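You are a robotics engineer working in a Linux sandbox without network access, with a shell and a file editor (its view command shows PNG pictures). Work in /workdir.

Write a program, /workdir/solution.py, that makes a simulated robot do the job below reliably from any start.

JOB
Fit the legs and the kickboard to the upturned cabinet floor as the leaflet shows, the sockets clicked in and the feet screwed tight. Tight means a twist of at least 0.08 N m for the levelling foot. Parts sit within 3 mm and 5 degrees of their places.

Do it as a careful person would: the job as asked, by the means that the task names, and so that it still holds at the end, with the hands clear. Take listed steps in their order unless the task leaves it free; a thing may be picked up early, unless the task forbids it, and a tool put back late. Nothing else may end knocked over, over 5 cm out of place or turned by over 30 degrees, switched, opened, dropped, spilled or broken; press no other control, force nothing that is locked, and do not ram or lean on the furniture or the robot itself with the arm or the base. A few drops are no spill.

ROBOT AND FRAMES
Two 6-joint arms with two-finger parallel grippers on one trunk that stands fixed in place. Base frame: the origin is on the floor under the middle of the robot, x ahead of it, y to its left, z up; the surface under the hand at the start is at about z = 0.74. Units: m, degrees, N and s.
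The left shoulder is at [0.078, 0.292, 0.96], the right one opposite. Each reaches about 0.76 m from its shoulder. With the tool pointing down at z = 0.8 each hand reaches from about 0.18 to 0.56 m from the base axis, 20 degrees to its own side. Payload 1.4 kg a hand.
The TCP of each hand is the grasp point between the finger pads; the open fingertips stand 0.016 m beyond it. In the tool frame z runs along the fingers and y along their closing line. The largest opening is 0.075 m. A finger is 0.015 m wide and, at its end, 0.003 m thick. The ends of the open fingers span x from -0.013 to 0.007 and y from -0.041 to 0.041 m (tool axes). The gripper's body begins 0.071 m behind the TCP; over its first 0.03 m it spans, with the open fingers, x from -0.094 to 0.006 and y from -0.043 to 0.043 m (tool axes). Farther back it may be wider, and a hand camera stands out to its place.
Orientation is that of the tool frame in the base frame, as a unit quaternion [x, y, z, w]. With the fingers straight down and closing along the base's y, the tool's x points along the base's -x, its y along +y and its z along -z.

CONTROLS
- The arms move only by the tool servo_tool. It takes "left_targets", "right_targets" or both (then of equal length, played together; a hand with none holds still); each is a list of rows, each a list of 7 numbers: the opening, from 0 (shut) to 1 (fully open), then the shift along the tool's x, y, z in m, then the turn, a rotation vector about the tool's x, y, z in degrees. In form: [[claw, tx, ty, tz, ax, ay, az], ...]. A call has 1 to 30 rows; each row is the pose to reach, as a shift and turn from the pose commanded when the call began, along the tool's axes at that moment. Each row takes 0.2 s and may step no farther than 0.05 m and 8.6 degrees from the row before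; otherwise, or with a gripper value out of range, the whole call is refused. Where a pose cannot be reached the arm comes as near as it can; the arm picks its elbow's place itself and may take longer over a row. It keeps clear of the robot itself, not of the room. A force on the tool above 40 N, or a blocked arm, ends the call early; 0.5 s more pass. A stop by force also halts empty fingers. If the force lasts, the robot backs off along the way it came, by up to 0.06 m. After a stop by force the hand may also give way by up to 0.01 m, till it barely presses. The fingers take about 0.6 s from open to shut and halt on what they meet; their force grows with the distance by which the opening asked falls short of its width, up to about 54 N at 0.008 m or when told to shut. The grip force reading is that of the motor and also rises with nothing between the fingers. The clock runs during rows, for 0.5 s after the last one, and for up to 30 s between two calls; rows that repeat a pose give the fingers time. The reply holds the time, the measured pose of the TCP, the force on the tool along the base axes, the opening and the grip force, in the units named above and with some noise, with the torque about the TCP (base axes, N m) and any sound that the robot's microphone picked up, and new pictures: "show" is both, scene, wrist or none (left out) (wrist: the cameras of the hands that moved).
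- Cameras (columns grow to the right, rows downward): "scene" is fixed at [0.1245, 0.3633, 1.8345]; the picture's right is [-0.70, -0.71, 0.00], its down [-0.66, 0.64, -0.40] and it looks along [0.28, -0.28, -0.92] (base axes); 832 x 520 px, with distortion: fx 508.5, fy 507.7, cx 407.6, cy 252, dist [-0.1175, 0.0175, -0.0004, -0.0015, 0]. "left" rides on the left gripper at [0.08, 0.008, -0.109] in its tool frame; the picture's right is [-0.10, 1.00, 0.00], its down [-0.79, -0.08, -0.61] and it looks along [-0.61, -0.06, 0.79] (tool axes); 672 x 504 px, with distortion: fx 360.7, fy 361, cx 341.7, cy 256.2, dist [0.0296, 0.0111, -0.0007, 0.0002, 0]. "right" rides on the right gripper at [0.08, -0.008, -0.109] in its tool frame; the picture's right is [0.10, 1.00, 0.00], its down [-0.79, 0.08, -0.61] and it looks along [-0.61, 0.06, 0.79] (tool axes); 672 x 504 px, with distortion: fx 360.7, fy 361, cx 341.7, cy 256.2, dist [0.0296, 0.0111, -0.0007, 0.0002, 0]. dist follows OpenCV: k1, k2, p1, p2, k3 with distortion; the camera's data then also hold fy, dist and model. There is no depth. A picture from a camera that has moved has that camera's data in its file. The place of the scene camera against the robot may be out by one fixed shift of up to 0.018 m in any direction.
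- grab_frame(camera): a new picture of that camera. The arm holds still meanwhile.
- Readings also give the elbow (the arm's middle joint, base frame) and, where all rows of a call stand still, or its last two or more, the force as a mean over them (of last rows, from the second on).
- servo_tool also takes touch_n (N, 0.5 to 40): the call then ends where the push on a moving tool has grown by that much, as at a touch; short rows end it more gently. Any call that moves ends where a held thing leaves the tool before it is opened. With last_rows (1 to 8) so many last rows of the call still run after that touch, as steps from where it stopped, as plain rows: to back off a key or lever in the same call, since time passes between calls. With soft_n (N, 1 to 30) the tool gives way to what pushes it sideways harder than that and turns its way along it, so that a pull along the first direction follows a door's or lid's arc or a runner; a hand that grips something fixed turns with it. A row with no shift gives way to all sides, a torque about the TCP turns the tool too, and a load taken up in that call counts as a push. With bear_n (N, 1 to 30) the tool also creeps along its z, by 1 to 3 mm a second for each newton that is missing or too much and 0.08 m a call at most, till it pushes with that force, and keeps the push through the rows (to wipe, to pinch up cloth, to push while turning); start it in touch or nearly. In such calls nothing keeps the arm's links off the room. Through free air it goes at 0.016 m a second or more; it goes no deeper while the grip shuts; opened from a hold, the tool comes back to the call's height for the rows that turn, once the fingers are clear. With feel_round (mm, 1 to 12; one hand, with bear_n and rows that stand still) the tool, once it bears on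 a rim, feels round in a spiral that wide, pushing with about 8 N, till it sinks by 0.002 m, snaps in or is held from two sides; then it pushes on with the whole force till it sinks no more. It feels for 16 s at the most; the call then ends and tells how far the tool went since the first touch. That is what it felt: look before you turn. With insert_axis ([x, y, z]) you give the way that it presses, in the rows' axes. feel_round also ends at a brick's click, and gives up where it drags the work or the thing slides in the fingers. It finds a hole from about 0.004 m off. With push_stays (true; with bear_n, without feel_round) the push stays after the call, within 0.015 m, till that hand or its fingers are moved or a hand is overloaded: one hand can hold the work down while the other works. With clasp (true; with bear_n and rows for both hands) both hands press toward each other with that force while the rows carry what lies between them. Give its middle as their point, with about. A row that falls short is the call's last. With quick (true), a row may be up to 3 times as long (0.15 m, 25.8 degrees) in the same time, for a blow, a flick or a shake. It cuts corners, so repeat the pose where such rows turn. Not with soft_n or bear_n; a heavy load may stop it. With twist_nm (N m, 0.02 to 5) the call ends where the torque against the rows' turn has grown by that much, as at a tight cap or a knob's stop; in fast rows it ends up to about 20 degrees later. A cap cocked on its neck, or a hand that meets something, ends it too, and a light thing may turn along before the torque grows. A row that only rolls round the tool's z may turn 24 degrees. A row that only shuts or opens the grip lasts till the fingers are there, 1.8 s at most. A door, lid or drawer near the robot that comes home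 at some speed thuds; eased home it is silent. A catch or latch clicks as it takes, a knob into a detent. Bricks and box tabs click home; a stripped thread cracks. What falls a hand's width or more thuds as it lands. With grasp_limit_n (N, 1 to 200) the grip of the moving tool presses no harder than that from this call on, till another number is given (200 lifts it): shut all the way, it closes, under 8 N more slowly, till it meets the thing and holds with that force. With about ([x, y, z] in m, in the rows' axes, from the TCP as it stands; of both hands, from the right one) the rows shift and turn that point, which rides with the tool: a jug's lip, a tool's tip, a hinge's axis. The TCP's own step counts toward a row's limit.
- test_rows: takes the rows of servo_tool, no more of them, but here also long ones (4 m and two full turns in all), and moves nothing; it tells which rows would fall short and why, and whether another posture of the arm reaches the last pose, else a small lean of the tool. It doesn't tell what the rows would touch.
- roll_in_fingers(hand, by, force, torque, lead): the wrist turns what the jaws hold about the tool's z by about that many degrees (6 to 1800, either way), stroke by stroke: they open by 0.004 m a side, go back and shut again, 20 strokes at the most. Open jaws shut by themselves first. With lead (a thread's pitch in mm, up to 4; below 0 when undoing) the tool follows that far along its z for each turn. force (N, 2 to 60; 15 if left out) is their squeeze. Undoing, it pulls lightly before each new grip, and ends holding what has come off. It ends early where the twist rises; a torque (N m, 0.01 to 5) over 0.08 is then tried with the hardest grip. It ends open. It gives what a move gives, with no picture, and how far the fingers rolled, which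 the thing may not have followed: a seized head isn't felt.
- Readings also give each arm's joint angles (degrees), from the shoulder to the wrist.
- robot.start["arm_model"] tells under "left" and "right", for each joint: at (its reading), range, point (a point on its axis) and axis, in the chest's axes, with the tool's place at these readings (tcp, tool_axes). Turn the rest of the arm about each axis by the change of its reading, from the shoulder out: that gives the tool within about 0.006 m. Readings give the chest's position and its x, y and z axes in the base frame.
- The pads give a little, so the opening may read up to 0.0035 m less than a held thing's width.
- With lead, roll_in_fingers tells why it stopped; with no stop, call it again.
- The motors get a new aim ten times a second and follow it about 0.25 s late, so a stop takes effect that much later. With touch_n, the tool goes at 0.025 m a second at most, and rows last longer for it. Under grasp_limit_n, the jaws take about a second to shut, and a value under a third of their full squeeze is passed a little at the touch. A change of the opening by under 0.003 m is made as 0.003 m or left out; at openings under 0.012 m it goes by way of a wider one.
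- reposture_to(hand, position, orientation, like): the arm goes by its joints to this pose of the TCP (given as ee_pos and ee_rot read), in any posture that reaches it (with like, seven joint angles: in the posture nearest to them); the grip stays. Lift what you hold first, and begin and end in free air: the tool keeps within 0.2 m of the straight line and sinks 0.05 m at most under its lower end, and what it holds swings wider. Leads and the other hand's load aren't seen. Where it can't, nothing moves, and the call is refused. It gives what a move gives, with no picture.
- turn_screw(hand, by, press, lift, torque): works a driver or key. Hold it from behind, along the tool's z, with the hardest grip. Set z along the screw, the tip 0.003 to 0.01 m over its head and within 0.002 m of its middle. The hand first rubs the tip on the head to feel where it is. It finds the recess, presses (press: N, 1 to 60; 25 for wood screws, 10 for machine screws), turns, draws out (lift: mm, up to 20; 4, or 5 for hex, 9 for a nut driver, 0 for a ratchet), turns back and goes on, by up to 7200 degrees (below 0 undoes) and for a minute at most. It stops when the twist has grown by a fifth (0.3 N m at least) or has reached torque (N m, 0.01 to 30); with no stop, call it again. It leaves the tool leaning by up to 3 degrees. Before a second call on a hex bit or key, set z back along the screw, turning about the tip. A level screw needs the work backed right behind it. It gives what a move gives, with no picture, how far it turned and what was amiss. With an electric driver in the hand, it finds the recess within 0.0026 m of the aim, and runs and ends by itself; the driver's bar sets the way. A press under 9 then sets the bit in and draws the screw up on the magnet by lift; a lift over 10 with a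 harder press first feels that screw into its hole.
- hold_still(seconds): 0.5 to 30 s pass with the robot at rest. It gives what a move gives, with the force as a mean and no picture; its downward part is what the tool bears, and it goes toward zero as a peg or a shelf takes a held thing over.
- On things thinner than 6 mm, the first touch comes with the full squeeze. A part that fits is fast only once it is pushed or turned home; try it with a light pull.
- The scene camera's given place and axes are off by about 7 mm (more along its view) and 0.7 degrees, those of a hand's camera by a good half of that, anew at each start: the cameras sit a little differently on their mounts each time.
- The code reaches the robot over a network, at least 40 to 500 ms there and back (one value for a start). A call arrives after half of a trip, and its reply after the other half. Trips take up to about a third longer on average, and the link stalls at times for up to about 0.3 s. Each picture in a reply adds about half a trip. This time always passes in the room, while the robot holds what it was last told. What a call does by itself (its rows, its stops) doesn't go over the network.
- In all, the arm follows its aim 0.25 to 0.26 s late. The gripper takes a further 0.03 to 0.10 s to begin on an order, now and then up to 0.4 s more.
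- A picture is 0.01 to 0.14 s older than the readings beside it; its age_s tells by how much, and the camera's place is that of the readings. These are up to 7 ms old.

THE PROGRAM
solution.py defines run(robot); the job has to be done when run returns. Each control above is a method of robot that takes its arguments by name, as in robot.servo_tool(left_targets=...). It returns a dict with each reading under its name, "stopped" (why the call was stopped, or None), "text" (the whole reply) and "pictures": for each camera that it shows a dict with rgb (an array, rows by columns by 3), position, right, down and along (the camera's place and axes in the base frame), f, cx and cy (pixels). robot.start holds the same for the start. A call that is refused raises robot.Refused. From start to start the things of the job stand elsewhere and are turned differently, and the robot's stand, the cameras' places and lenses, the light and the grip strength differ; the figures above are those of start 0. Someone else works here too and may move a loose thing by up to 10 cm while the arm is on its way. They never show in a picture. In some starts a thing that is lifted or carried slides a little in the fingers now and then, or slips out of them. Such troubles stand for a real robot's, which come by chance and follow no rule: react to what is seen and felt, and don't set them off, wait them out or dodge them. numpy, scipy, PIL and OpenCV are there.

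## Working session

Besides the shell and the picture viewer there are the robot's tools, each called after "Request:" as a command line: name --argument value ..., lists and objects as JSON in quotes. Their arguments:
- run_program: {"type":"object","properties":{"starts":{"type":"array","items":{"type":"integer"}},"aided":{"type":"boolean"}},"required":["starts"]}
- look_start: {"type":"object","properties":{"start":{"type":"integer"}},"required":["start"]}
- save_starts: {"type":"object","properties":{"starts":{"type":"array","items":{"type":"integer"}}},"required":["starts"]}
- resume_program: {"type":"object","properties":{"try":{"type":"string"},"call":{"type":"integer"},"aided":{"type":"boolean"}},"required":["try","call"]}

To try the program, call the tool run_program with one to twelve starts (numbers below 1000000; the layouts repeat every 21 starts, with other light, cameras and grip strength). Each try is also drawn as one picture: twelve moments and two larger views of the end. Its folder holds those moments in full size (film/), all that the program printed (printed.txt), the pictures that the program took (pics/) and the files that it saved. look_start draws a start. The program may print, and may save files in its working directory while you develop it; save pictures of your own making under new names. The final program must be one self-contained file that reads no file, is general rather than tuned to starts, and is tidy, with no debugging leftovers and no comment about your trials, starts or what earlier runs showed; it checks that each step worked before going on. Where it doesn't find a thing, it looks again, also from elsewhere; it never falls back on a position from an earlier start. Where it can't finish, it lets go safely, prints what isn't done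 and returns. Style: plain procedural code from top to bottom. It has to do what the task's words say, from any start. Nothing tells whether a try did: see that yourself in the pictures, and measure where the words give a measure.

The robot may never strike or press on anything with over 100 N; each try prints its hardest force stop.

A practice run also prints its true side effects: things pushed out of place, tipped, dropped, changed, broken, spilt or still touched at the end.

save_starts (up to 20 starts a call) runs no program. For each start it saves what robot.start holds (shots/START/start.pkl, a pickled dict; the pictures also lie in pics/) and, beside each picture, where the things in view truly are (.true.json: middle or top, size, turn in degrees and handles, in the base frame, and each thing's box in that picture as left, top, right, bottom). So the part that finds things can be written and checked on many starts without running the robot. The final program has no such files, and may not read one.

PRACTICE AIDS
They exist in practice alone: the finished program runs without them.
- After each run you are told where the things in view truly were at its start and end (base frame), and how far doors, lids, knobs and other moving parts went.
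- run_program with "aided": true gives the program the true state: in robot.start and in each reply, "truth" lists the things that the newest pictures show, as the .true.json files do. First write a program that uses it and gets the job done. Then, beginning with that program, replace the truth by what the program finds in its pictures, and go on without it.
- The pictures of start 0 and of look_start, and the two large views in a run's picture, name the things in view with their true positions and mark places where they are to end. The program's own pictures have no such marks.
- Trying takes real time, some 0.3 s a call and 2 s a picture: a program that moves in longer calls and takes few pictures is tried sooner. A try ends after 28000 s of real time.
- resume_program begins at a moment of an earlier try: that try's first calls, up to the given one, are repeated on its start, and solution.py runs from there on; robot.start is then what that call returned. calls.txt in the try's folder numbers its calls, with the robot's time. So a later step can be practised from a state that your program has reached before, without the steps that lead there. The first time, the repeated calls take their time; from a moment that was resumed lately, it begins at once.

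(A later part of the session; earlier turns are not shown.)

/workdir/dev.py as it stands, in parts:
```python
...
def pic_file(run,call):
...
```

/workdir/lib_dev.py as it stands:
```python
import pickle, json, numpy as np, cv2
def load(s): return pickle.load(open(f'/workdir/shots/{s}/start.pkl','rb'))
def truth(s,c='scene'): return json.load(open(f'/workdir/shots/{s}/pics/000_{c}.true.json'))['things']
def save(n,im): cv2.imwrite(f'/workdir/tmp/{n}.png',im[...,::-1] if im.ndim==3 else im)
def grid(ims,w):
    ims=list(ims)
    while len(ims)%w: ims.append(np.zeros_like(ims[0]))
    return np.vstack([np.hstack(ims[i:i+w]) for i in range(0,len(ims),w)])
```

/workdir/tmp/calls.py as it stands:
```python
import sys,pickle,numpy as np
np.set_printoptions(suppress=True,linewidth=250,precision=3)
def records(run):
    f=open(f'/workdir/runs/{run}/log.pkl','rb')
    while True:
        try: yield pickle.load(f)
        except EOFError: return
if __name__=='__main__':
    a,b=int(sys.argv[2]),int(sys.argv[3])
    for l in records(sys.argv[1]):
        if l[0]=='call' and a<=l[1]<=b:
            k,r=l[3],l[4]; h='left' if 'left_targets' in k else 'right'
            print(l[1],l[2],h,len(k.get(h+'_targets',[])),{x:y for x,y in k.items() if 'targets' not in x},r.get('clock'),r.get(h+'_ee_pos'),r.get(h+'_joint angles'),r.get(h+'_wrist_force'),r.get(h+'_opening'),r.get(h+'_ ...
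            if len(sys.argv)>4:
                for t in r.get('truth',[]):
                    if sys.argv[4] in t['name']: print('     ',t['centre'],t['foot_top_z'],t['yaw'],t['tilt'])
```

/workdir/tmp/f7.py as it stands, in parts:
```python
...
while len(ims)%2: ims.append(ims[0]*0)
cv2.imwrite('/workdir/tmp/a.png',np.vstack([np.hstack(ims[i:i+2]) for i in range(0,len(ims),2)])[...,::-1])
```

```bash
cd /workdir; cat src/p30_arm.py src/p40_moving.py
```

```text
# ---------------------------------------------------------------- arm geometry

SHOULDER = {hand: np.array([0.06, 0.3 * SIDE[hand], 0.9599]) for hand in HANDS}
LOWEST = np.array([-100, -50, 24, -84, 6, -114]) * DEG
HIGHEST = np.array([125, 114, 168, 84, 174, 114]) * DEG
MIDWAY = np.array([20, 30, 90, 40, 90, 0]) * DEG
DOWN = np.diag([-1.0, 1.0, -1.0])
# Carries poses as an arm reads them to where they are; the robot doesn't stand quite level.
STANCE = {hand: np.eye(4) for hand in HANDS}


def chain(hand, q):
    """Tool pose, joint places and joint axes; q may hold many postures."""
    side, q = SIDE[hand], np.asarray(q)
    base = STANCE[hand][:3, :3] @ rot_z(-side * q[..., 0])
    upper = base @ rot_y(q[..., 1])
    fore = upper @ rot_y(q[..., 2] - np.pi / 2)
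    wrist = fore @ rot_y(q[..., 3])
    swung = wrist @ rot_z(side * (q[..., 4] - np.pi / 2))
    rolled = swung @ rot_x(-side * q[..., 5])
    links = [0 * base[..., 0], 0.02 * base[..., 0], 0.264 * upper[..., 2],
             fore @ (0.245, 0, 0.06), 0.074 * wrist[..., 0], 0 * base[..., 0]]
    places = apply(STANCE[hand], SHOULDER[hand]) + np.cumsum(np.stack(links, -2), -2)
    axes = np.stack([-side * base[..., 2], base[..., 1], base[..., 1], base[..., 1],
                     side * wrist[..., 2], -side * swung[..., 0]], -2)
    tool = frame(rolled @ rot_y(np.pi / 2), places[..., 5, :] + rolled @ (0.1663, 0, -0.044))
    return tool, places, axes


def tool_at(hand, q):
    return chain(hand, q)[0]


def jacobian(hand, q, point=None):
    tool, places, axes = chain(hand, q)
    levers = (tool[..., None, :3, 3] if point is None else point) - places
    return np.swapaxes(np.concatenate([np.cross(axes, levers), axes], -1), -1, -2)


def joints_for(hand, tool):
    """The posture for each tool pose; the elbow comes out straight where it is too far."""
    tool = inverse(STANCE[hand]) @ tool
    side, turn = SIDE[hand], tool[..., :3, :3]
    centre = tool[..., :3, 3] - turn @ (0.044, 0, 0.1663) - SHOULDER[hand]
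    bearing = np.arctan2(centre[..., 1], centre[..., 0])
    local = rot_z(-bearing) @ turn
    dip = wrap(np.arctan2(-local[..., 2, 2], local[..., 0, 2]) - np.pi / 2) + np.pi / 2
    swing = np.arcsin(np.clip(local[..., 1, 2], -1, 1))
    rest = rot_z(-swing) @ rot_y(-dip) @ local
    roll = np.arctan2(rest[..., 2, 1], rest[..., 1, 1])
    out = np.hypot(centre[..., 0], centre[..., 1]) - 0.02 - 0.074 * np.cos(dip)
    up = centre[..., 2] + 0.074 * np.sin(dip)
    upper, fore = 0.264, np.hypot(0.245, 0.06)
    bend = np.arccos(np.clip((out ** 2 + up ** 2 - upper ** 2 - fore ** 2) / (2 * upper * fore),
                             -1, 1))
    lift = np.arctan2(out, up) - np.arctan2(fore * np.sin(bend), upper + fore * np.cos(bend))
    elbow = bend + np.arctan2(0.06, 0.245)
    return np.stack([-side * bearing, lift, elbow, dip - lift - elbow + np.pi / 2,
                     np.pi / 2 + side * swing, -side * roll], -1)


def leeway(q):
    """The angle that is left to the nearest joint limit."""
    return np.minimum(q - LOWEST, HIGHEST - q).min(-1)


def bent(q, least):
    """The posture with the elbow bent at least so far, and the tool about where it was."""
    return q + np.maximum(least - q[..., 2:3], 0) * np.array([0, -0.49, 1, -0.51, 0, 0])


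def bearing_of(hand, point):
    away = point - SHOULDER[hand]
    return np.arctan2(away[..., 1], away[..., 0])


def hand_turn(yaw, pitch, lean=0.0):
    """Fingers down, pitched away from the camera's side, then turned about the vertical."""
    return rot_z(yaw) @ rot_y(-np.asarray(pitch)) @ rot_x(lean) @ DOWN


def weight_torques(hand, q):
    tool, places, axes = chain(hand, q)
    middles = (places[..., 1:4, :] + places[..., 2:5, :]) / 2
    masses = [(1.47, middles[..., 0, :], 2), (0.98, middles[..., 1, :], 3),
              (0.47, middles[..., 2, :], 4), (1.0, places[..., 5, :] + 0.07 * tool[..., :3, 2], 6)]
    return sum((np.cross(point[..., None, :] - places, -9.8 * mass * UP) * axes).sum(-1)
               * (np.arange(6) < carriers) for mass, point, carriers in masses)


# An arm's errors: joint offsets, the camera's seat, sag per N m, joint gains, and its stance.
ERRORS = np.r_[np.zeros(12), np.array([0, 0.02, 0.12, 0.4, 0.15, 0]) * DEG, np.zeros(11)]
ERROR_SPREAD = np.r_[np.full(6, 1.6 * DEG), spread(3, 0.6),
                     np.array([0.01, 0.03, 0.1, 0.3, 0.5, 0.01]) * DEG, np.full(6, 0.003),
                     0.002, 0.002, 0.004, 0.6 * DEG, 0.9 * DEG]
PLAY = np.array([0.15, 0.02, 0.0, 0.09, 0.13, 0.07]) * DEG


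def joint_error(hand, q, way, errors):
    """True minus read joint angles; way tells to which side each motor pulls."""
    return (errors[:6] + errors[12:18] * weight_torques(hand, q) + errors[18:24] * (q - MIDWAY)
            - PLAY * way)


def stance_of(hand, errors):
    return moved(frame(place=SHOULDER[hand]), np.r_[errors[24:], 0]) @ frame(place=-SHOULDER[hand])


# ---------------------------------------------------------------- moving

WORLD = {}
ARMS = {}
STIFFNESS = np.array([80.0, 80.0, 80.0, 12.0, 10.0, 10.0])
FRICTION = np.array([0.42, 1.35, 1.05, 1.05, 0.95, 0.68]) * DEG
RUN_UP = np.array([1.0, 1.8, 1.5, -3.0, 1.6, 1.3]) * DEG
# A joint may run on to its aim, so on the way over things none is led downward.
NOT_DOWN = np.array([np.inf, 0, 0, np.inf, np.inf, np.inf])
STRAIGHT = 42 * DEG
WIDEST = 0.075
BOARD_WEIGHT = 3.2


def picture_pose(picture):
    turn = Rotation.from_matrix(np.c_[picture["right"], picture["down"], picture["along"]])
    return frame(turn.as_matrix(), picture["position"])


def read_joints(hand, reply):
    """The joint readings, sharpened by the finer reading of the tool's pose."""
    q = np.array(reply[hand + "_joint angles"])[[0, 1, 3, 4, 5, 6]] * DEG
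    read = STANCE[hand] @ frame(Rotation.from_quat(reply[hand + "_ee_rot"]).as_matrix(),
                                reply[hand + "_ee_pos"])
    scale = spread(0.1, 0.08)
    rows = np.vstack([jacobian(hand, q) / scale[:, None], np.eye(6) / (0.04 * DEG)])
    misses = np.r_[step_between(tool_at(hand, q), read) / scale, np.zeros(6)]
    return q + np.linalg.lstsq(rows, misses, rcond=None)[0]


def begin(robot):
    WORLD.update(robot=robot, reply=robot.start, things=[], sightings=[], sounds="", floor=None,
                 views=[], failed=[], plan={}, known=False, ground=None, slack=0.0,
                 random=np.random.default_rng(0),
                 white={hand: np.full(3, 180.0) for hand in HANDS})
    for hand in HANDS:
        STANCE[hand] = np.eye(4)
        q = read_joints(hand, robot.start)
        ARMS[hand] = {
            "q": q, "aim": q, "sure": False, "way": np.zeros(6), "claw": 1.0, "held": None,
            "opening": WIDEST, "errors": ERRORS.copy(), "calibrated": False,
            "drag": np.c_[np.zeros(6), FRICTION],
            "doubt": np.tile(np.diag([0.7, 0.2]) ** 2, (6, 1, 1)),
            "picture": robot.start["pictures"][hand],
            "seat": inverse(tool_at(hand, q)) @ picture_pose(robot.start["pictures"][hand])}


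def burden(hand, q):
    """How far the weight of the board, if the hand holds it, bends each joint."""
    held = ARMS[hand]["held"]
    if not held or held["thing"]["kind"] != "board":
        return np.zeros(6)
    middle = apply(tool_at(hand, q) @ held["grip"], 0.055 * UP)
    return jacobian(hand, q, middle)[2] * BOARD_WEIGHT / STIFFNESS


def lag_of(hand):
    """How far each joint trails its aim, apart from its sag."""
    arm = ARMS[hand]
    return arm["aim"] - arm["q"] - arm["drag"][:, 0] - burden(hand, arm["q"])


def note(reply):
    """Take over the readings of a reply."""
    WORLD["reply"] = reply
    WORLD["sounds"] += str(reply.get("heard") or "")
    for hand, arm in ARMS.items():
        arm["q"] = read_joints(hand, reply)
        arm["opening"] = reply[hand + "_opening"]
        arm["way"] = np.tanh(3 * lag_of(hand) / FRICTION)
    return reply


def posture(hand):
    """The true joint angles."""
    arm = ARMS[hand]
    return arm["q"] + joint_error(hand, arm["q"], arm["way"], arm["errors"])


def tool_now(hand):
    return tool_at(hand, posture(hand))


def as_read(hand, q, way=0.0):
    errors = ARMS[hand]["errors"]
    return q - joint_error(hand, q - errors[:6], way, errors)


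def row_lengths(hand, postures):
    """The length of each step between postures, in rows at full speed."""
    tools = tool_at(hand, postures)
    steps = step_between(tools[:-1], tools[1:])
    return np.maximum(np.linalg.norm(steps[:, :3], axis=1) / 0.042,
                      np.linalg.norm(steps[:, 3:], axis=1) / (7.5 * DEG))


def rows_through(hand, aims):
    """The aims with as many more between them as the robot needs."""
    rows = []
    for last, aim in zip([ARMS[hand]["aim"]] + aims, aims):
        size = 4 * row_lengths(hand, np.linspace(last, aim, 5)).max()
        rows += list(np.linspace(last, aim, int(size) + 2)[1:])
    return rows


def paced(hand, path, paces):
    """Postures, one a row, along a path; they keep under its paces, start gently and end gently."""
    along = np.r_[0, np.cumsum(row_lengths(hand, path) + 1e-9)]
    limits = np.ones(len(path)) * paces
    limits[[0, -1]] = np.minimum(limits[[0, -1]], 0.15)
    speeds = np.sqrt((limits ** 2 + 0.4 * np.abs(along[:, None] - along)).min(1))
    times = np.r_[0, np.cumsum(2 * np.diff(along) / (speeds[1:] + speeds[:-1]))]
    ticks = np.linspace(0, times[-1], int(times[-1]) + 2)[1:]
    return np.column_stack([np.interp(ticks, times, angles) for angles in path.T])


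def send(hand, aims, claw=None, **options):
    """Play joint aims, one a row.

    The robot's own aim isn't sure after a stop, a nearly straight elbow or a joint at its limit,
    nor after a long way.
    """
    arm = ARMS[hand]
    arm["claw"] = arm["claw"] if claw is None else float(np.clip(claw, 0, 1))
    aims = np.clip(bent(aims, LOWEST[2]), LOWEST - 3 * DEG, HIGHEST + 3 * DEG)
    arm["sure"] &= aims[:, 2].min() > STRAIGHT and leeway(aims).min() > 0
    while len(aims):
        steps = inverse(tool_at(hand, arm["aim"])) @ tool_at(hand, aims[:30])
        turns = vector_of(steps[:, :3, :3]) / DEG
        count = np.cumprod(np.linalg.norm(turns, axis=1) < 90).sum()
        rows = np.c_[np.full(len(steps), arm["claw"]), steps[:, :3, 3], turns][:count]
        extra = {key: options[key] for key in options if key != "show" or count == len(aims)}
        reply = WORLD["robot"].servo_tool(**{hand + "_targets": rows.tolist()}, **extra)
        arm["aim"], aims = aims[count - 1], aims[count:]
        if reply["stopped"]:
            arm["aim"], arm["sure"] = read_joints(hand, reply), False
            return note(reply)
        note(reply)
        if any(key.startswith(hand + " hand out of reach") for key in reply):
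            far = row_lengths(hand, np.array([arm["q"], arm["aim"]]))[0] > 0.75
            arm["aim"] = arm["q"]
            reply = dict(take_aim(hand), stopped="out of reach" if far else None, pictures={})
            if far:
                return reply
            aims = np.array(rows_through(hand, list(aims)))
    return reply


def friction_share(hand, q):
    """The friction in the second joint grows with its load."""
    return np.where(np.arange(6) == 1, 0.3 + 0.085 * np.abs(weight_torques(hand, q)), 1.0)


def learn_drag(hand, before, sides):
    """Update the sag and friction of the joints that were just driven to these sides."""
    arm = ARMS[hand]
    went = (arm["q"] - before) * sides / DEG
    lag = arm["aim"] - arm["q"] - burden(hand, arm["q"])
    for j in np.nonzero(sides)[0]:
        doubt = arm["doubt"][j] + np.diag([0.04, 0.005])
        row = np.array([1.0, sides[j] * friction_share(hand, arm["q"])[j]])
        miss = lag[j] - row @ arm["drag"][j]
        if went[j] > 0.35 or miss * sides[j] > 0:
            gain = doubt @ row / (row @ doubt @ row + 0.3 ** 2)
            arm["drag"][j] += gain * miss
            doubt = doubt - np.outer(gain, row @ doubt)
        arm["drag"][j, 1] = np.clip(arm["drag"][j, 1], 0.5 * FRICTION[j], 1.6 * FRICTION[j])
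        arm["doubt"][j] = doubt


def follow(hand, postures, claw=None, load=0.0, rest=1, lead=np.inf, **options):
    """Move through true postures, one a row, leading each joint by its friction, up to lead.

    load holds joint torques to add; rest is the number of rows for which the last one is kept.
    """
    arm = ARMS[hand]
    if arm["q"][2] < 17 * DEG:
        take_aim(hand)
    last, way, aims = posture(hand), np.zeros(6), []
    for q in np.atleast_2d(postures):
        moves = np.abs(q - last) > 0.1 * DEG
        way = np.where(moves, np.sign(q - last), way)
        side = np.where(way != 0, way, arm["way"])
        friction = arm["drag"][:, 1] * friction_share(hand, q) * (side + way) / 2
        aims.append(as_read(hand, q, side) + arm["drag"][:, 0] + np.minimum(friction, lead)
                    + load / STIFFNESS + burden(hand, q))
        last = np.where(moves, q, last)
    rest += 3 * (aims[-1][2] < STRAIGHT)
    return send(hand, np.array(rows_through(hand, aims) + aims[-1:] * rest), claw, **options)


def sweep(hand, postures, pace, **options):
    """Move smoothly through postures."""
    return follow(hand, paced(hand, filled([posture(hand), *postures]), pace), **options)


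def filled(postures):
    """The postures with more between them, in small steps."""
    return np.vstack([np.linspace(a, b, int(np.abs(a - b).max() / (2 * DEG)) + 2)
                      for a, b in zip(postures, postures[1:])])


def glide(hand, goal, pace=0.3, **options):
    """Move the tool along the straight way to a pose."""
    start = tool_now(hand)
    poses = [moved(start, part * step_between(start, goal)) for part in np.linspace(0, 1, 7)[1:]]
    return sweep(hand, joints_for(hand, np.array(poses)), pace, **options)


def run_in(hand, q, joints=1.0, **options):
    """Come down to a posture with a run-up for the joints; from rest they would jump."""
    start = q - joints * RUN_UP
    check_aim(hand)
    unhindered(hand, sweep(hand, [start], 0.25))
    before = ARMS[hand]["q"]
    reply = unhindered(hand, follow(hand, np.linspace(start, q, 6)[1:], rest=2, **options))
    if q[2] > 34 * DEG:
        learn_drag(hand, before, np.sign(joints * RUN_UP))
    return reply


def trim(hand, point, miss, **options):
    """Make up for a level miss of a point by the wrist alone, which stops more exactly."""
    q = posture(hand)
    q[3:5] -= np.linalg.solve(jacobian(hand, q, point)[:2, 3:5], miss[:2])
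    return run_in(hand, q, np.array([0, 0, 0, 0.6, 1, 0]), **options)


def relax(hand, **options):
    """Stop pushing."""
    return follow(hand, posture(hand), **options)


def set_claw(hand, opening, rows=4, **options):
    return send(hand, np.array([ARMS[hand]["aim"]] * rows), opening / WIDEST, **options)


def take_aim(hand):
    """Give the arm a known aim again, where it stands, with the elbow bent the usual way."""
    arm, robot = ARMS[hand], WORLD["robot"]
    aim = bent(arm["q"] + arm["drag"][:, 0] + burden(hand, arm["q"]), 28 * DEG)
    tool = inverse(STANCE[hand]) @ tool_at(hand, aim)
    turn = Rotation.from_matrix(tool[:3, :3]).as_quat()
    try:
        reply = robot.reposture_to(hand=hand, position=tool[:3, 3].tolist(),
                                   orientation=turn.tolist(),
                                   like=np.insert(aim / DEG, 2, 0).tolist())
    except robot.Refused:
        dbg("take_aim refused", (aim / DEG).round())  #D
        return WORLD["reply"]
    dbg("resync", hand[0], ((arm["aim"] - aim) / DEG).round(1), ((read_joints(hand, reply) - arm["q"]) / DEG).round(1))  #D
    arm["aim"], arm["sure"] = aim, True
    return note(reply)


def check_aim(hand):
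    """Renew an aim that isn't sure, or lies farther off than the arm's friction explains."""
    arm = ARMS[hand]
    if not arm["sure"] or (np.abs(lag_of(hand)) > arm["drag"][:, 1] + 0.9 * DEG).any():
        take_aim(hand)
```

```bash
cd /workdir; grep -v "confirm\|resync\| part \[" runs/049_start122/out.txt | cut -c1-230 | awk '/PLAN/{p=1} p' | sed -n 140,175p; cat src/p45_clearance.py; ls runs | grep -E "start(17|38|59|80|101)$"
```

```text
300 788s fit m socket 1.00 67 d [ 4.9 -1.9 -0.9  0.   0.  -0.5] sd [0.5 0.1 0.1 0.3 0.5 2.9] at [810.7 245.2 735.8] 17.2 0.1
303 795s fit m socket 0.69 155 d [2.7 0.1 1.1 0.  0.  1.4] sd [0.2 0.1 0.1 0.1 0.2 0.2] at [813.4 245.3 736.9] 18.6 0.1
303 795s poised 20 l tcp [779.1 246.6 783.7] err [-3.1 -0.9 -8.9  0.   1.   0. ] lag [ 0.4  1.5 -0.1 -1.4  1.   0.6] F [-3.7  0.9  2.3] T [0.03, 0.16, -0.15] o 65.9 0.1
306 802s fit m socket 0.68 156 d [3.4 0.  0.7 0.1 0.  1.3] sd [0.2 0.1 0.1 0.1 0.2 0.2] at [814.  245.2 736.5] 18.6 0.2
306 802s poised 20 l tcp [782.  248.4 790.8] err [-0.2  0.9 -1.8  0.2  0.3 -0.1] lag [ 0.5  1.3  0.7 -1.8  1.1  0.9] F [-3.9  0.9  2.4] T [0.0, 0.15, -0.13] o 65.9 0
307 805s fit m socket 0.76 185 d [11.5 -0.4  0.6  0.   0.   1.3] sd [0.2 0.1 0.  0.1 0.1 0.2] at [822.2 244.7 736.4] 18.5 0.1
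307 805s at grasp l tcp [790.5 247.6 784. ] err [-13.7   1.4   7.8   0.   -1.2  -0.1] lag [0.3 1.  0.5 0.3 0.7 1. ] F [-9.6  1.5  3.7] T [0.02, -0.1, -0.09] o 65.9 0
308 808s fit m socket 0.75 181 d [ 0.6  0.1  0.3  0.   0.  -0. ] sd [0.2 0.1 0.  0.1 0.1 0.2] at [822.8 244.9 736.7] 18.5 0.1
308 808s at grasp l tcp [790.8 247.4 784.4] err [-14.    1.1   7.9  -0.   -1.2  -0.1] lag [ 0.3  0.4  1.5 -0.1  1.1  0.9] F [-0.2  0.8  1.1] T [-0.01, -0.07, -0.12] o 65.9 0
309 810s fit m socket 0.71 179 d [-1.1 -0.   0.1  0.   0.  -0.2] sd [0.2 0.1 0.1 0.1 0.1 0.2] at [821.7 244.9 736.7] 18.3 0.2
309 810s at grasp l tcp [787.  247.6 774.9] err [-17.8   1.3  -1.6   0.1   0.2  -0.2] lag [ 0.3 -0.2  1.4 -0.7  0.7  0.6] F [8.3 0.4 1.7] T [0.07, 0.95, -0.16] o 65.9 0.1
310 813s shut l tcp [786.2 247.1 774.8] lag [ 0.2  0.1  0.1 -1.   0.5  0.4] F [1.7 0.6 0.8] T [-0.01, 0.21, -0.09] o 0 41.1
311 815s TROUBLE the fingers missed the socket
359 936s WORLD floor[428, -22, 748] block[532, -331, 761] board[601, -21, 802] stand[602, -21, 755] leaflet[810, -250, 872] leg[556, 349, 786] leg[435, 358, 786] leg[441, 218, 787] leg[413, 439, 787] clip[307, -282, 748] foot[360,
359 936s STATE step
359 936s TROUBLE no hand can take a socket to its place
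405 1065s WORLD floor[428, -22, 748] block[532, -331, 761] board[602, -23, 800] stand[602, -21, 755] leaflet[810, -250, 872] leg[557, 349, 787] leg[436, 358, 786] leg[441, 219, 786] leg[414, 439, 787] clip[307, -282, 747] foot[361
405 1065s STATE step
405 1065s TROUBLE no hand can take a socket to its place
451 1193s WORLD floor[427, -22, 748] block[532, -331, 761] board[603, -24, 801] stand[602, -21, 755] leaflet[810, -250, 872] leg[556, 348, 786] leg[434, 358, 787] leg[439, 218, 787] leg[414, 439, 787] clip[309, -282, 745] foot[361
451 1193s STATE step
451 1193s TROUBLE no hand can take a socket to its place
491 1308s WORLD floor[428, -21, 748] block[532, -331, 761] board[602, -22, 801] stand[602, -21, 755] leaflet[810, -250, 872] leg[556, 348, 788] leg[435, 357, 786] leg[441, 219, 786] leg[414, 438, 787] clip[308, -282, 747] foot[361
491 1308s STATE step
491 1308s TROUBLE no hand can take a socket to its place
538 1436s WORLD floor[428, -22, 748] block[532, -331, 761] board[601, -22, 802] stand[602, -21, 755] leaflet[810, -250, 872] leg[557, 350, 787] leg[435, 358, 786] leg[441, 218, 787] leg[414, 439, 786] clip[308, -283, 748] foot[361
538 1436s STATE step
538 1436s TROUBLE no hand can take a socket to its place
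586 1568s WORLD floor[427, -22, 748] block[532, -331, 761] board[602, -21, 802] stand[602, -21, 755] leaflet[810, -250, 872] leg[557, 348, 789] leg[436, 358, 788] leg[441, 218, 787] leg[413, 440, 787] clip[308, -283, 747] foot[361
586 1568s STATE step
586 1568s TROUBLE no hand can take a socket to its place
632 1699s WORLD floor[428, -22, 748] block[532, -331, 761] board[602, -22, 802] stand[602, -21, 755] leaflet[810, -250, 872] leg[556, 348, 787] leg[435, 358, 788] leg[441, 218, 787] leg[414, 439, 786] clip[308, -282, 748] foot[361
632 1699s STATE step
632 1699s TROUBLE no hand can take a socket to its place
678 1830s WORLD floor[428, -22, 748] block[532, -331, 761] board[603, -21, 802] stand[602, -21, 755] leaflet[810, -250, 872] leg[556, 349, 788] leg[435, 358, 786] leg[439, 218, 786] leg[413, 438, 788] clip[308, -282, 747] foot[361
678 1830s STATE step
# ---------------------------------------------------------------- keeping clear

# What each thing takes up, in mm: middle, half sizes, and whether it is round about z.
BULK = {
    "socket": [((0, 0, 8), (29, 29, 8), False), ((0, 0, 27), (23, 23, 11), True)],
    "leg": [((0, 0, 47.5), (16, 16, 47.5), True)],
    "foot": [((0, 0, 15), (10, 10, 15), True), ((0, 0, 39), (17, 17, 9), True),
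             ((0, 0, 56), (27, 27, 8), True)],
    "clip": [((0, 0, 8), (21, 21, 8), True), ((0, 29, 8), (10, 10, 8), False)],
    "floor": [((0, 0, -8), (170, 120, 8), False)],
    "board": [((0, 0, 57.5), (170, 8, 57.5), False), ((-115, -12, 38), (15, 5, 16), False),
              ((115, -12, 38), (15, 5, 16), False)],
    "stand": [((0, 0, 15), (69, 30, 15), False)],
    "block": [((0, 0, 21), (78, 78, 21), False)],
    "leaflet": [((0, 0, z + 19), (215, 97 - 0.36 * z, 19), False) for z in range(0, 265, 38)],
    "trunk": [((40, 0, 800), (146, 456, 58), False), ((-20, 0, 1300), (75, 75, 500), True)],
    "shoulders": [((60, y, 900), (72, 72, 120), True) for y in (-300, 300)],
}
TRUNK = {"kind": "trunk", "pose": np.eye(4)}
NO_LOAD = np.zeros((0, 4))


def finger_balls():
    balls = []
    for z, far, radius in ((14, -10, 2), (7, -13, 2), (0, -18, 2.5), (-8, -25, 3.5), (-17, -33, 5),
                           (-28, -42, 7), (-42, -55, 10), (-58, -85, 11)):
        for x in np.linspace(7 - radius, far + radius, int(-far / (6 + radius)) + 2):
            balls.append((x, radius, z, radius))
    return np.array(balls) * MM


FINGER_BALLS = finger_balls()
BODY_BALLS = MM * np.array(
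    [(x, y, -82, 14) for x in (-80, -56, -32, -8) for y in (-32, -11, 11, 32)]
    + [(-44, 0, -120, 34), (-44, 0, -160, 38), (15, 0, -125, 8), (35, 0, -122, 8),
       (55, 0, -119, 8)]
    + [(x, y, z, radius) for x, z, radius in ((78, -118, 12), (88, -137, 18)) for y in (-6, 6)])


def skin(kind):
    """Points on a thing's surface."""
    points = []
    for middle, half, round_ in BULK[kind]:
        if round_:
            points.append(middle + prism(circle(half[0], 12), -half[2], half[2]))
            points.append(middle + layers((circle(half[0], 12), 0)))
        else:
            points.append(np.add(middle, box(*(np.linspace(-h, h, int(h / 12) + 2) for h in half))))
    return np.vstack(points) * MM


SKINS = {kind: skin(kind) for kind in ("socket", "leg", "foot", "clip", "board")}


def distance_to(thing, points):
    back, shape = inverse(thing["pose"]) / MM, np.shape(points)[:-1]
    local = (back[:3, :3] @ np.reshape(points, (-1, 3)).T + back[:3, 3:]).astype(np.float32)
    nearest = np.inf
    for middle, half, round_ in BULK[thing["kind"]]:
        x, y, z = (np.abs(row - at) for row, at in zip(local, middle))
        out = [np.sqrt(x * x + y * y) - half[0]] if round_ else [x - half[0], y - half[1]]
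        out.append(z - half[2])
        nearest = np.minimum(nearest, np.sqrt(sum(np.maximum(way, 0) ** 2 for way in out))
                             + np.minimum(np.maximum.reduce(out), 0))
    return nearest.reshape(shape) * MM


def hand_balls(opening):
    finger = FINGER_BALLS + (0, opening / 2, 0, 0)
    return np.vstack([finger, finger * (1, -1, 1, 1), BODY_BALLS])


def arm_balls(hand, q):
    """Middles and radii of balls that cover the arm's links."""
    places = chain(hand, q)[1]
    spots = [(1, 0.5, 0.045), (1, 1.0, 0.06), (2, 0.25, 0.05), (2, 0.5, 0.04), (2, 0.75, 0.04),
             (2, 1.0, 0.045), (3, 0.6, 0.05)]
    middles = [places[..., j, :] * (1 - at) + places[..., j + 1, :] * at for j, at, _ in spots]
    return np.stack(middles, -2), np.array([radius for _, _, radius in spots])


def gaps(middles, radii, things, table=True):
    """The least distance of each row of balls from the things; far ones aren't measured.

    A thing marked as tippy has a margin round it, and beyond that its distance counts by half.
    """
    gap = (middles[..., 2] - radii).min(-1) - TABLE if table else np.ones(middles.shape[:-2])
    centres = (middles[:, 0] + middles[:, -1]) / 2
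    size = np.sqrt(((middles - centres[:, None]) ** 2 @ np.ones(3)).max(-1)) + radii.max()
    for thing in things:
        margin, care = (0.005, 2) if thing.get("tippy") else (0, 1)
        near = distance_to(thing, centres) - size - margin < np.clip(gap * care, 0, 0.06)
        if near.any():
            apart = (distance_to(thing, middles[near]) - radii).min(-1) - margin
            gap[near] = np.min([gap[near], apart, apart / care], 0)
    return gap


def obstacles(*but):
    held = [arm["held"]["thing"] for arm in ARMS.values() if arm["held"]]
    return [t for t in WORLD["things"] if not any(t is other for other in list(but) + held)]


def drawn(*but):
    """The things that show in pictures, and aren't held."""
    return obstacles(*but) + [TRUNK]


def other_hand(hand):
    return HANDS[hand == "left"]


def clearance(hand, postures, opening, things, load=NO_LOAD):
    """For each posture, how clear the arm is of the things, and of the robot by its readings."""
    balls, things = np.vstack([hand_balls(opening), load]), things + [TRUNK]
    gap = np.minimum(gaps(apply(tool_at(hand, postures), balls[:, :3]), balls[:, 3], things),
                     gaps(*arm_balls(hand, postures), things))
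    postures = as_read(hand, postures)
    own, sizes = arm_balls(hand, postures)
    middles = apply(tool_at(hand, postures), balls[:, :3])
    body = [{"kind": kind, "pose": STANCE[hand]} for kind in ("trunk", "shoulders")]
    upper = np.sqrt((middles - own[:, :1]) ** 2 @ np.ones(3)) - balls[:, 3] - 0.055
    return gap, np.min([gaps(middles, balls[:, 3], body, False) - 0.004, upper.min(-1),
                        gaps(own, sizes, body[:1], False)], 0)


def load_balls(hand):
    """Points that cover what the hand holds, as balls."""
    held = ARMS[hand]["held"]
    if not held:
        return NO_LOAD
    points = apply(held["grip"], SKINS[held["thing"]["kind"]])
    return np.c_[points, np.zeros(len(points))]


def rough_balls(hand, q, load):
    """Middles and radii of a few balls that cover the whole arm, and of those of its load."""
    balls = np.vstack([MM * np.array([(-10, 0, -10, 50), (-44, 0, -75, 75), (-44, 0, -150, 45),
                                      (30, 0, -120, 20), (80, 0, -114, 25)]), load])
    middles, radii = arm_balls(hand, q)
    return (np.concatenate([middles, apply(tool_at(hand, q), balls[:, :3])], -2),
            np.r_[radii, balls[:, 3]])


def room(hand, postures):
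    """For each posture, how clear the arm and its load are of the things and the robot."""
    postures, other, load = np.atleast_2d(postures), other_hand(hand), load_balls(hand)
    held = ARMS[other]["held"]
    things = obstacles() + ([dict(held["thing"], pose=part_now(other))] if held else [])
    gap = np.minimum(*clearance(hand, postures, ARMS[hand]["opening"], things, load))
    middles, radii = rough_balls(hand, postures, load)
    for middle, radius in zip(*rough_balls(other, posture(other), NO_LOAD)):
        apart = np.linalg.norm(middles - middle, axis=-1) - radii - radius
        gap = np.minimum(gap, apart.min(-1) - 0.03)
    return gap


def way_room(hand, postures):
    """What room a way has to spare; near its ends it needs no more than they have."""
    path = filled(postures)
    gap = room(hand, path)
    places = tool_at(hand, path)[:, :3, 3]
    wanted, needed = 0.03, 0.012
    for end in (0, -1):
        apart = np.linalg.norm(places - places[end], axis=1) + 0.1 * np.abs(path - path[end]).max(1)
        wanted = np.minimum(wanted, gap[end] - 0.003 + 0.25 * apart)
        needed = np.minimum(needed, gap[end] - 0.006 + 0.06 * apart)
    return (gap - wanted).min() if (gap > needed).all() else -np.inf


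def as_easy(q, start, give):
    """Whether a posture keeps off the limits and a straight elbow, or is about as near as start."""
    return (leeway(q) > min(leeway(start), 0) - give * DEG
            and q[2] > min(start[2], STRAIGHT) - (2 + 2 * give) * DEG)


def lifted(hand, q, height):
    """The posture that has the hand and its load above that height, tipped as little as it can."""
    tool, _, axes = chain(hand, q)
    balls = np.vstack([hand_balls(ARMS[hand]["opening"]), load_balls(hand)])
    outward = np.cross(axes[1], UP)
    choices = product(range(0, 50, 4), range(0, 30, 2))
    for tip, back in sorted(choices, key=lambda choice: choice[0] + 3 * choice[1]):
        pose = moved(tool, np.r_[-0.01 * back * outward, -tip * DEG * axes[1]])
        rise = height - (apply(pose, balls[:, :3])[:, 2] - balls[:, 3]).min()
        if rise <= 0 and not tip and not back:
            return q
        higher = joints_for(hand, shifted(pose, max(rise, 0) * UP))
        if as_easy(higher, q, 0):
            return higher
    return q


def way_out(hand, q, height):
    """The clearest way from a posture up to a height: at once, or drawn back first."""
    tool = tool_at(hand, q)
    inward = unit((SHOULDER[hand] - tool[:3, 3]) * (1, 1, 0))
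    shifts = np.array([0 * UP, 0.03 * UP, -0.05 * tool[:3, 2], 0.03 * unit(UP + inward)])
    best, most = [q], -np.inf
    for back in joints_for(hand, shifted(tool, shifts)):
        if most < 0 and as_easy(back, q, 2):
            way = [q, back, lifted(hand, back, height)]
            best, most = max((best, most), (way, way_room(hand, way)), key=lambda pair: pair[1])
    return best


def ways_to(hand, goal):
    """Ways worth trying: over all that may stand on the table, unless the goal is near.

    A part is carried lower where there is room, so that it wouldn't fall far.
    """
    start, ends = posture(hand), []
    if np.abs(step_between(*tool_at(hand, np.array([start, goal]))) / spread(120, 25)).max() < 1:
        yield [start, goal]
    for height in (0.81, 0.84) * bool(ARMS[hand]["held"]) + (0.87, 0.9, 0.93, 0.97, 1.02):
        first, last = way_out(hand, start, height), way_out(hand, goal, height)[::-1]
        ends.append((first, last))
        yield first + last
        yield first + [lifted(hand, (first[-1] + last[0]) / 2, height)] + last
    for first, last in ends * 14:
        between = np.array([first[-1], last[0]]) + WORLD["random"].normal(0, 18 * DEG, (2, 6))
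        yield first + list(np.clip(between, LOWEST, HIGHEST)) + last


def plan_way(hand, goal):
    """Postures that lead to the goal, raised as far as the things on the way need it."""
    best, most = None, -np.inf
    for tried, way in enumerate(ways_to(hand, goal)):
        spare = way_room(hand, way)
        if spare > most:
            best, most = way, spare
        if most > -0.0004 * tried:
            break
    return best


def unhindered(hand, reply):
    if reply["stopped"]:
        raise RuntimeError("the %s arm was stopped: %s" % (hand, reply["stopped"]))
    return reply


def travel(hand, goal, pace=0.9, **options):
    """Go to a posture by a clear way, the slower the less room it has."""
    check_aim(hand)
    way = plan_way(hand, goal)
    if way is None:
        raise RuntimeError("the %s arm has no clear way" % hand)
    path = filled(way)
    paces = np.clip(room(hand, path) / 0.065, 0.2, pace)
    ARMS[hand]["sure"] &= np.ptp(path, axis=0).max() < 25 * DEG
    return unhindered(hand, follow(hand, paced(hand, path, paces), lead=NOT_DOWN, **options))


def park(hand):
    goal = np.array([-35, -25, 75, 60, 90, 0]) * DEG
    if np.abs(posture(hand) - goal).max() > 6 * DEG:
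        travel(hand, goal)


029_start17
030_start17
033_start17
034_start17
045_start80
```

```bash
cd /workdir; export OMP_NUM_THREADS=1 OPENBLAS_NUM_THREADS=1; cat > tmp/pics.py <<'E'
import sys; sys.path.insert(0,'/workdir')
from dev import *
run='runs/'+sys.argv[1]; ims=[]
for a in sys.argv[2].split(','):
    h={'l':'left','r':'right','s':'scene'}[a[-1]]
    im=cv2.imread(pic_file(run,(int(a[:-1]),h)))[::-1,::-1].copy(); im=(255*(im/255.)**.7).astype(np.uint8); cv2.putText(im,a,(3,14),0,.5,(0,255,255),1); ims.append(im)
w=int(sys.argv[3]) if len(sys.argv)>3 else 2
while len(ims)%w: ims.append(ims[0]*0)
cv2.imwrite('/workdir/tmp/a.png',np.vstack([np.hstack(ims[i:i+w]) for i in range(0,len(ims),w)]))
E
python3 tmp/pics.py 049_start122 250l,251l,306l,307l; cd tmp; python3 calls.py 049_start122 244 253; python3 calls.py 049_start122 303 310;  grep -A12 "PLAN socket \[[78]" ../runs/045_start80/out.txt ../runs/034_start17/out.txt | grep -v resync | cut -c1-250 | cut -d/ -f4- | head -60
```

```text
244 servo_tool left 24 {'show': 'wrist'} 629.8 [0.7709, 0.2533, 0.8674] [3.8, 67.1, 0.0, 50.9, -5.4, 90.5, 0.8] [2.2, 0.0, 2.4] 0.0664 0.0
245 reposture_to right 0 {'hand': 'left', 'position': [0.7725769944480501, 0.25346422660615553, 0.8720425730489239], 'orientation': [0.018577085715097436, 0.8286056548029629, -0.0175897079607522, 0.5592478546125524], 'like': [3.8525471294115516, 66.91301252618484, 0.0, 50.77929480373582, -5.7363556361040375, 90.71110803574577, 0.80382010052586]} 631.0 [0.2797, -0.4564, 1.2972] [-34.8, -26.1, 0.0, 75.1, 56.3, 91.8, 2.8] [0.7, -0.2, 1.5] 0.0657 0.1
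246 servo_tool left 9 {} 633.6 [0.7862, 0.2595, 0.8277] [2.9, 79.8, 0.0, 32.2, 3.5, 88.5, -0.6] [-13.8, -1.3, 1.6] 0.0664 0.1
247 servo_tool left 10 {'show': 'wrist'} 636.5 [0.7805, 0.2483, 0.7987] [4.1, 81.0, 0.0, 35.5, -0.2, 90.2, 0.7] [-8.6, 0.2, 2.2] 0.0664 0.0
248 reposture_to right 0 {'hand': 'left', 'position': [0.783941607363575, 0.24788635768935957, 0.8070972173617236], 'orientation': [0.023040595173812402, 0.8449693629228735, -0.020096652810520924, 0.5339401007992968], 'like': [4.161821522941636, 80.94184471817543, 0.0, 34.60722302511976, -0.14376633391720675, 90.40139450206284, 0.7841912750787076]} 637.8 [0.2797, -0.4564, 1.2972] [-34.8, -26.1, 0.0, 75.1, 56.3, 91.7, 2.8] [1.0, 0.3, 0.4] 0.0657 0.0
249 servo_tool left 8 {} 640.3 [0.792, 0.2587, 0.8501] [2.9, 79.0, 0.0, 30.2, 4.2, 88.5, -0.4] [-5.3, -0.6, -2.2] 0.0664 0.0
250 servo_tool left 11 {'show': 'wrist'} 643.3 [0.7834, 0.2477, 0.8051] [4.1, 81.6, 0.0, 33.3, 1.2, 90.3, 1.0] [-1.5, 1.2, 2.9] 0.0664 0.0
251 servo_tool left 9 {'show': 'wrist'} 646.3 [0.7893, 0.2465, 0.7923] [4.1, 87.3, 0.0, 24.8, 3.4, 89.9, 0.8] [-10.6, 0.8, 2.5] 0.0664 0.0
252 servo_tool left 9 {'grasp_limit_n': 200} 649.2 [0.7901, 0.2463, 0.7948] [4.2, 87.5, 0.0, 24.1, 3.7, 90.0, 0.9] [-3.1, 0.4, 0.2] 0.0 36.4
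253 servo_tool left 4 {} 651.2 [0.7904, 0.2462, 0.7943] [4.1, 88.1, 0.0, 22.8, 4.4, 89.9, 0.8] [4.0, 0.2, 0.8] 0.0664 0.0
303 servo_tool left 12 {'show': 'wrist'} 795.4 [0.7876, 0.2453, 0.7987] [4.1, 82.8, 0.0, 34.1, -3.0, 89.2, 0.4] [-3.8, -0.4, 2.2] 0.0659 0.1
304 reposture_to right 0 {'hand': 'left', 'position': [0.791926933217383, 0.24503760639080838, 0.8105643038897231], 'orientation': [0.030332733560930632, 0.8303366961417554, -0.027001195065187757, 0.5557803808881414], 'like': [4.110731093725251, 82.44391792840388, 0.0, 33.18362312363345, -3.245097636436877, 89.2946842737739, 0.39881587199939716]} 796.6 [0.2785, -0.4564, 1.3027] [-35.3, -25.6, 0.0, 73.5, 56.9, 91.2, 2.6] [0.5, 0.4, -0.2] 0.0746 0.1
305 servo_tool left 8 {} 799.1 [0.796, 0.2596, 0.8392] [2.6, 80.1, 0.0, 32.2, -0.9, 87.2, -1.0] [-2.0, -1.0, -3.2] 0.0659 0.1
306 servo_tool left 11 {'show': 'wrist'} 802.1 [0.7902, 0.2471, 0.806] [3.9, 82.8, 0.0, 33.0, -2.6, 89.1, 0.1] [-2.0, 0.5, 2.4] 0.0659 0.0
307 servo_tool left 9 {'show': 'wrist'} 805.1 [0.7981, 0.2464, 0.799] [3.9, 88.7, 0.0, 23.5, -0.3, 89.0, 0.1] [-9.1, 1.3, 2.7] 0.0659 0.0
308 servo_tool left 7 {'show': 'wrist'} 807.6 [0.7985, 0.2463, 0.7995] [3.9, 89.1, 0.0, 22.5, 0.3, 89.1, 0.2] [-0.1, 0.8, 0.9] 0.0659 0.0
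309 servo_tool left 7 {'show': 'wrist'} 810.1 [0.7951, 0.2465, 0.7903] [3.9, 89.6, 0.0, 22.6, 0.9, 89.0, 0.1] [8.9, -0.5, 1.4] 0.0659 0.1
310 servo_tool left 9 {'grasp_limit_n': 200} 813.0 [0.7945, 0.2462, 0.7902] [4.0, 88.9, 0.0, 23.9, 0.4, 89.1, 0.1] [1.2, 1.3, 1.0] 0.0 41.1
out.txt:207 513s PLAN socket [801. 245. 758.] tilt 0 left seat None slant 64 pad [-9.  4. 38.] [ 4. 86. 31. -1. 88. -1.] to [457.   7. 756.] tilt 0
out.txt-208 522s fit m socket 0.91 92 d [ 0.4 -0.6 -1.3  0.1 -0.  -1.1] sd [0.5 0.1 0.2 0.2 0.5 0.8] at [801.6 244.  737.3] 15.4 0.0
out.txt-211 528s fit m socket 0.68 153 d [ 0.9 -0.8 -0.7  0.   0.   2.5] sd [0.2 0.1 0.1 0.1 0.2 0.3] at [802.4 243.2 736.6] 17.8 0.0
out.txt-211 528s poised 20 l tcp [772.2 247.2 793.8] err [-0.9  0.2 -0.3  0.2  0.1 -0.1] lag [ 0.6  2.1  0.7 -1.3  1.2  1. ] F [1.7 0.5 2.6] T [0.04, 0.12, -0.11] o 66.4 0
out.txt-212 531s fit m socket 0.76 203 d [ 4.4 -1.  -0.3 -0.   0.   2.1] sd [0.2 0.1 0.  0.1 0.1 0.2] at [806.  242.9 737. ] 17.4 0.0
out.txt-212 531s at grasp l tcp [784.  246.1 777.2] err [-4.   1.3  0.4 -0.  -0.3 -0.1] lag [ 0.4  2.1 -1.5  1.2  0.9  1. ] F [-14.6   1.2   3.5] T [0.04, -0.14, -0.07] o 66.4 0
out.txt-213 533s fit m socket 0.73 189 d [ 4.3 -0.4 -0.1  0.   0.   0. ] sd [0.2 0.1 0.  0.1 0.1 0.2] at [810.2 242.5 736.9] 17.4 0.0
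out.txt-213 533s at grasp l tcp [786.5 245.9 777. ] err [-1.5  1.1  0.2  0.1 -0.1  0. ] lag [ 0.6  2.2 -1.6  1.2  1.2  0.7] F [-12.1   1.4   3.6] T [0.01, -0.13, -0.1] o 66.4 0.2
out.txt-214 536s shut l tcp [787.7 245.5 778.1] lag [0.3 0.6 0.1 0.2 0.7 0.6] F [9.  0.  1.7] T [0.08, 0.78, -0.13] o 41.3 53.7
out.txt-215 539s lifted l tcp [785.6 245.5 801.8] err [ -2.1   0.  -11.3   0.1   1.2  -0. ] lag [ 0.3 -3.4  2.4 -2.6  0.7  0.6] F [14.2 -0.4 -3.7] T [0.01, 0.14, -0.02] o 41.3 54.1
out.txt-218 548s fit m socket 0.71 120 d [-2.8 -4.9  1.4 -0.  -0.  -0.7] sd [0.2 0.3 0.1 0.1 0.2 0.2] at [414.4 -35.7 823.7] -91.1 2.1
--
out.txt:138 390s PLAN socket [800. 246. 755.] tilt 0 left seat None slant 64 pad [-9.  4. 38.] [ 4. 85. 34. -2. 89. -1.] to [400. -54. 756.] tilt 0
out.txt-139 402s fit m socket 0.69 137 d [ 1.   0.2 -0.7 -0.2 -0.   0.5] sd [0.4 0.1 0.1 0.2 0.3 0.2] at [800.4 246.  735.8] 17.6 0.2
out.txt-141 406s fit m socket 0.60 135 d [ 1.1 -1.2  0.4  0.   0.   0.2] sd [0.3 0.1 0.1 0.2 0.4 0.3] at [801.6 244.8 736.2] 17.8 0.2
out.txt-141 406s poised 20 l tcp [771.3 248.5 792.1] err [-0.7 -0.3 -0.4 -0.   0.2  0.2] lag [ 0.5  2.1  0.7 -1.4  1.1  0.7] F [1.4 0.8 3. ] T [0.09, 0.11, -0.13] o 66.3 0
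out.txt-142 409s fit m socket 0.75 187 d [ 3.5 -1.4  0.8  0.1  0.   0.1] sd [0.2 0.1 0.1 0.1 0.2 0.2] at [803.9 244.6 736.6] 17.7 0.1
out.txt-142 409s at grasp l tcp [783.3 247.4 777. ] err [-2.7  1.1  0.5 -0.2 -0.6  0.1] lag [ 0.3  2.3 -1.9  1.8 -0.9 -0.7] F [-14.8   0.9   4. ] T [-0.05, -0.08, 0.11] o 66.3 0
out.txt-143 411s shut l tcp [784.6 247.4 777.9] lag [ 0.3  0.5  0.4 -0.1 -0.4 -0.2] F [ 8.6 -0.1  1.8] T [0.03, 0.86, -0.11] o 41.5 54
out.txt-145 420s fit m socket 0.76 158 d [ 1.5  0.8  1.5  0.2  0.3 -0.3] sd [0.2 0.1 0.  0.1 0.1 0.2] at [441.1 -93.3 787.8] 43.8 1.1
out.txt-145 420s fit m socket 0.33 67 d [ 3.6  1.8  7.1  3.2 -5.9 -0.4] sd [0.4 0.2 0.1 0.2 0.3 0.3] at [443.1 -92.3 786.4] 43.7 6.4
out.txt-145 420s fit m socket 0.28 55 d [ 0.6  1.1  0.1  0.5  1.1 -0.6] sd [0.4 0.2 0.1 0.3 0.3 0.4] at [440.2 -93.1 772.4] 43.5 1.9
out.txt-145 420s fit m socket 0.76 160 d [ 8.4  3.5  4.2  3.8 -9.  -0.4] sd [0.2 0.1 0.  0.1 0.1 0.2] at [441.  -93.3 787.8] 43.8 1.1
out.txt-145 420s fit m socket 0.39 91 d [ 4.1  2.4  3.1  1.8 -0.6  0.6] sd [0.3 0.2 0.1 0.2 0.2 0.3] at [436.6 -94.4 779.7] 44.9 9.4
out.txt-145 420s fit m socket 0.28 65 d [ 3.2  1.7  1.   0.6 -1.3 -1.4] sd [0.4 0.2 0.1 0.2 0.4 0.5] at [435.8 -95.1 770.6] 42.7 9.1
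```

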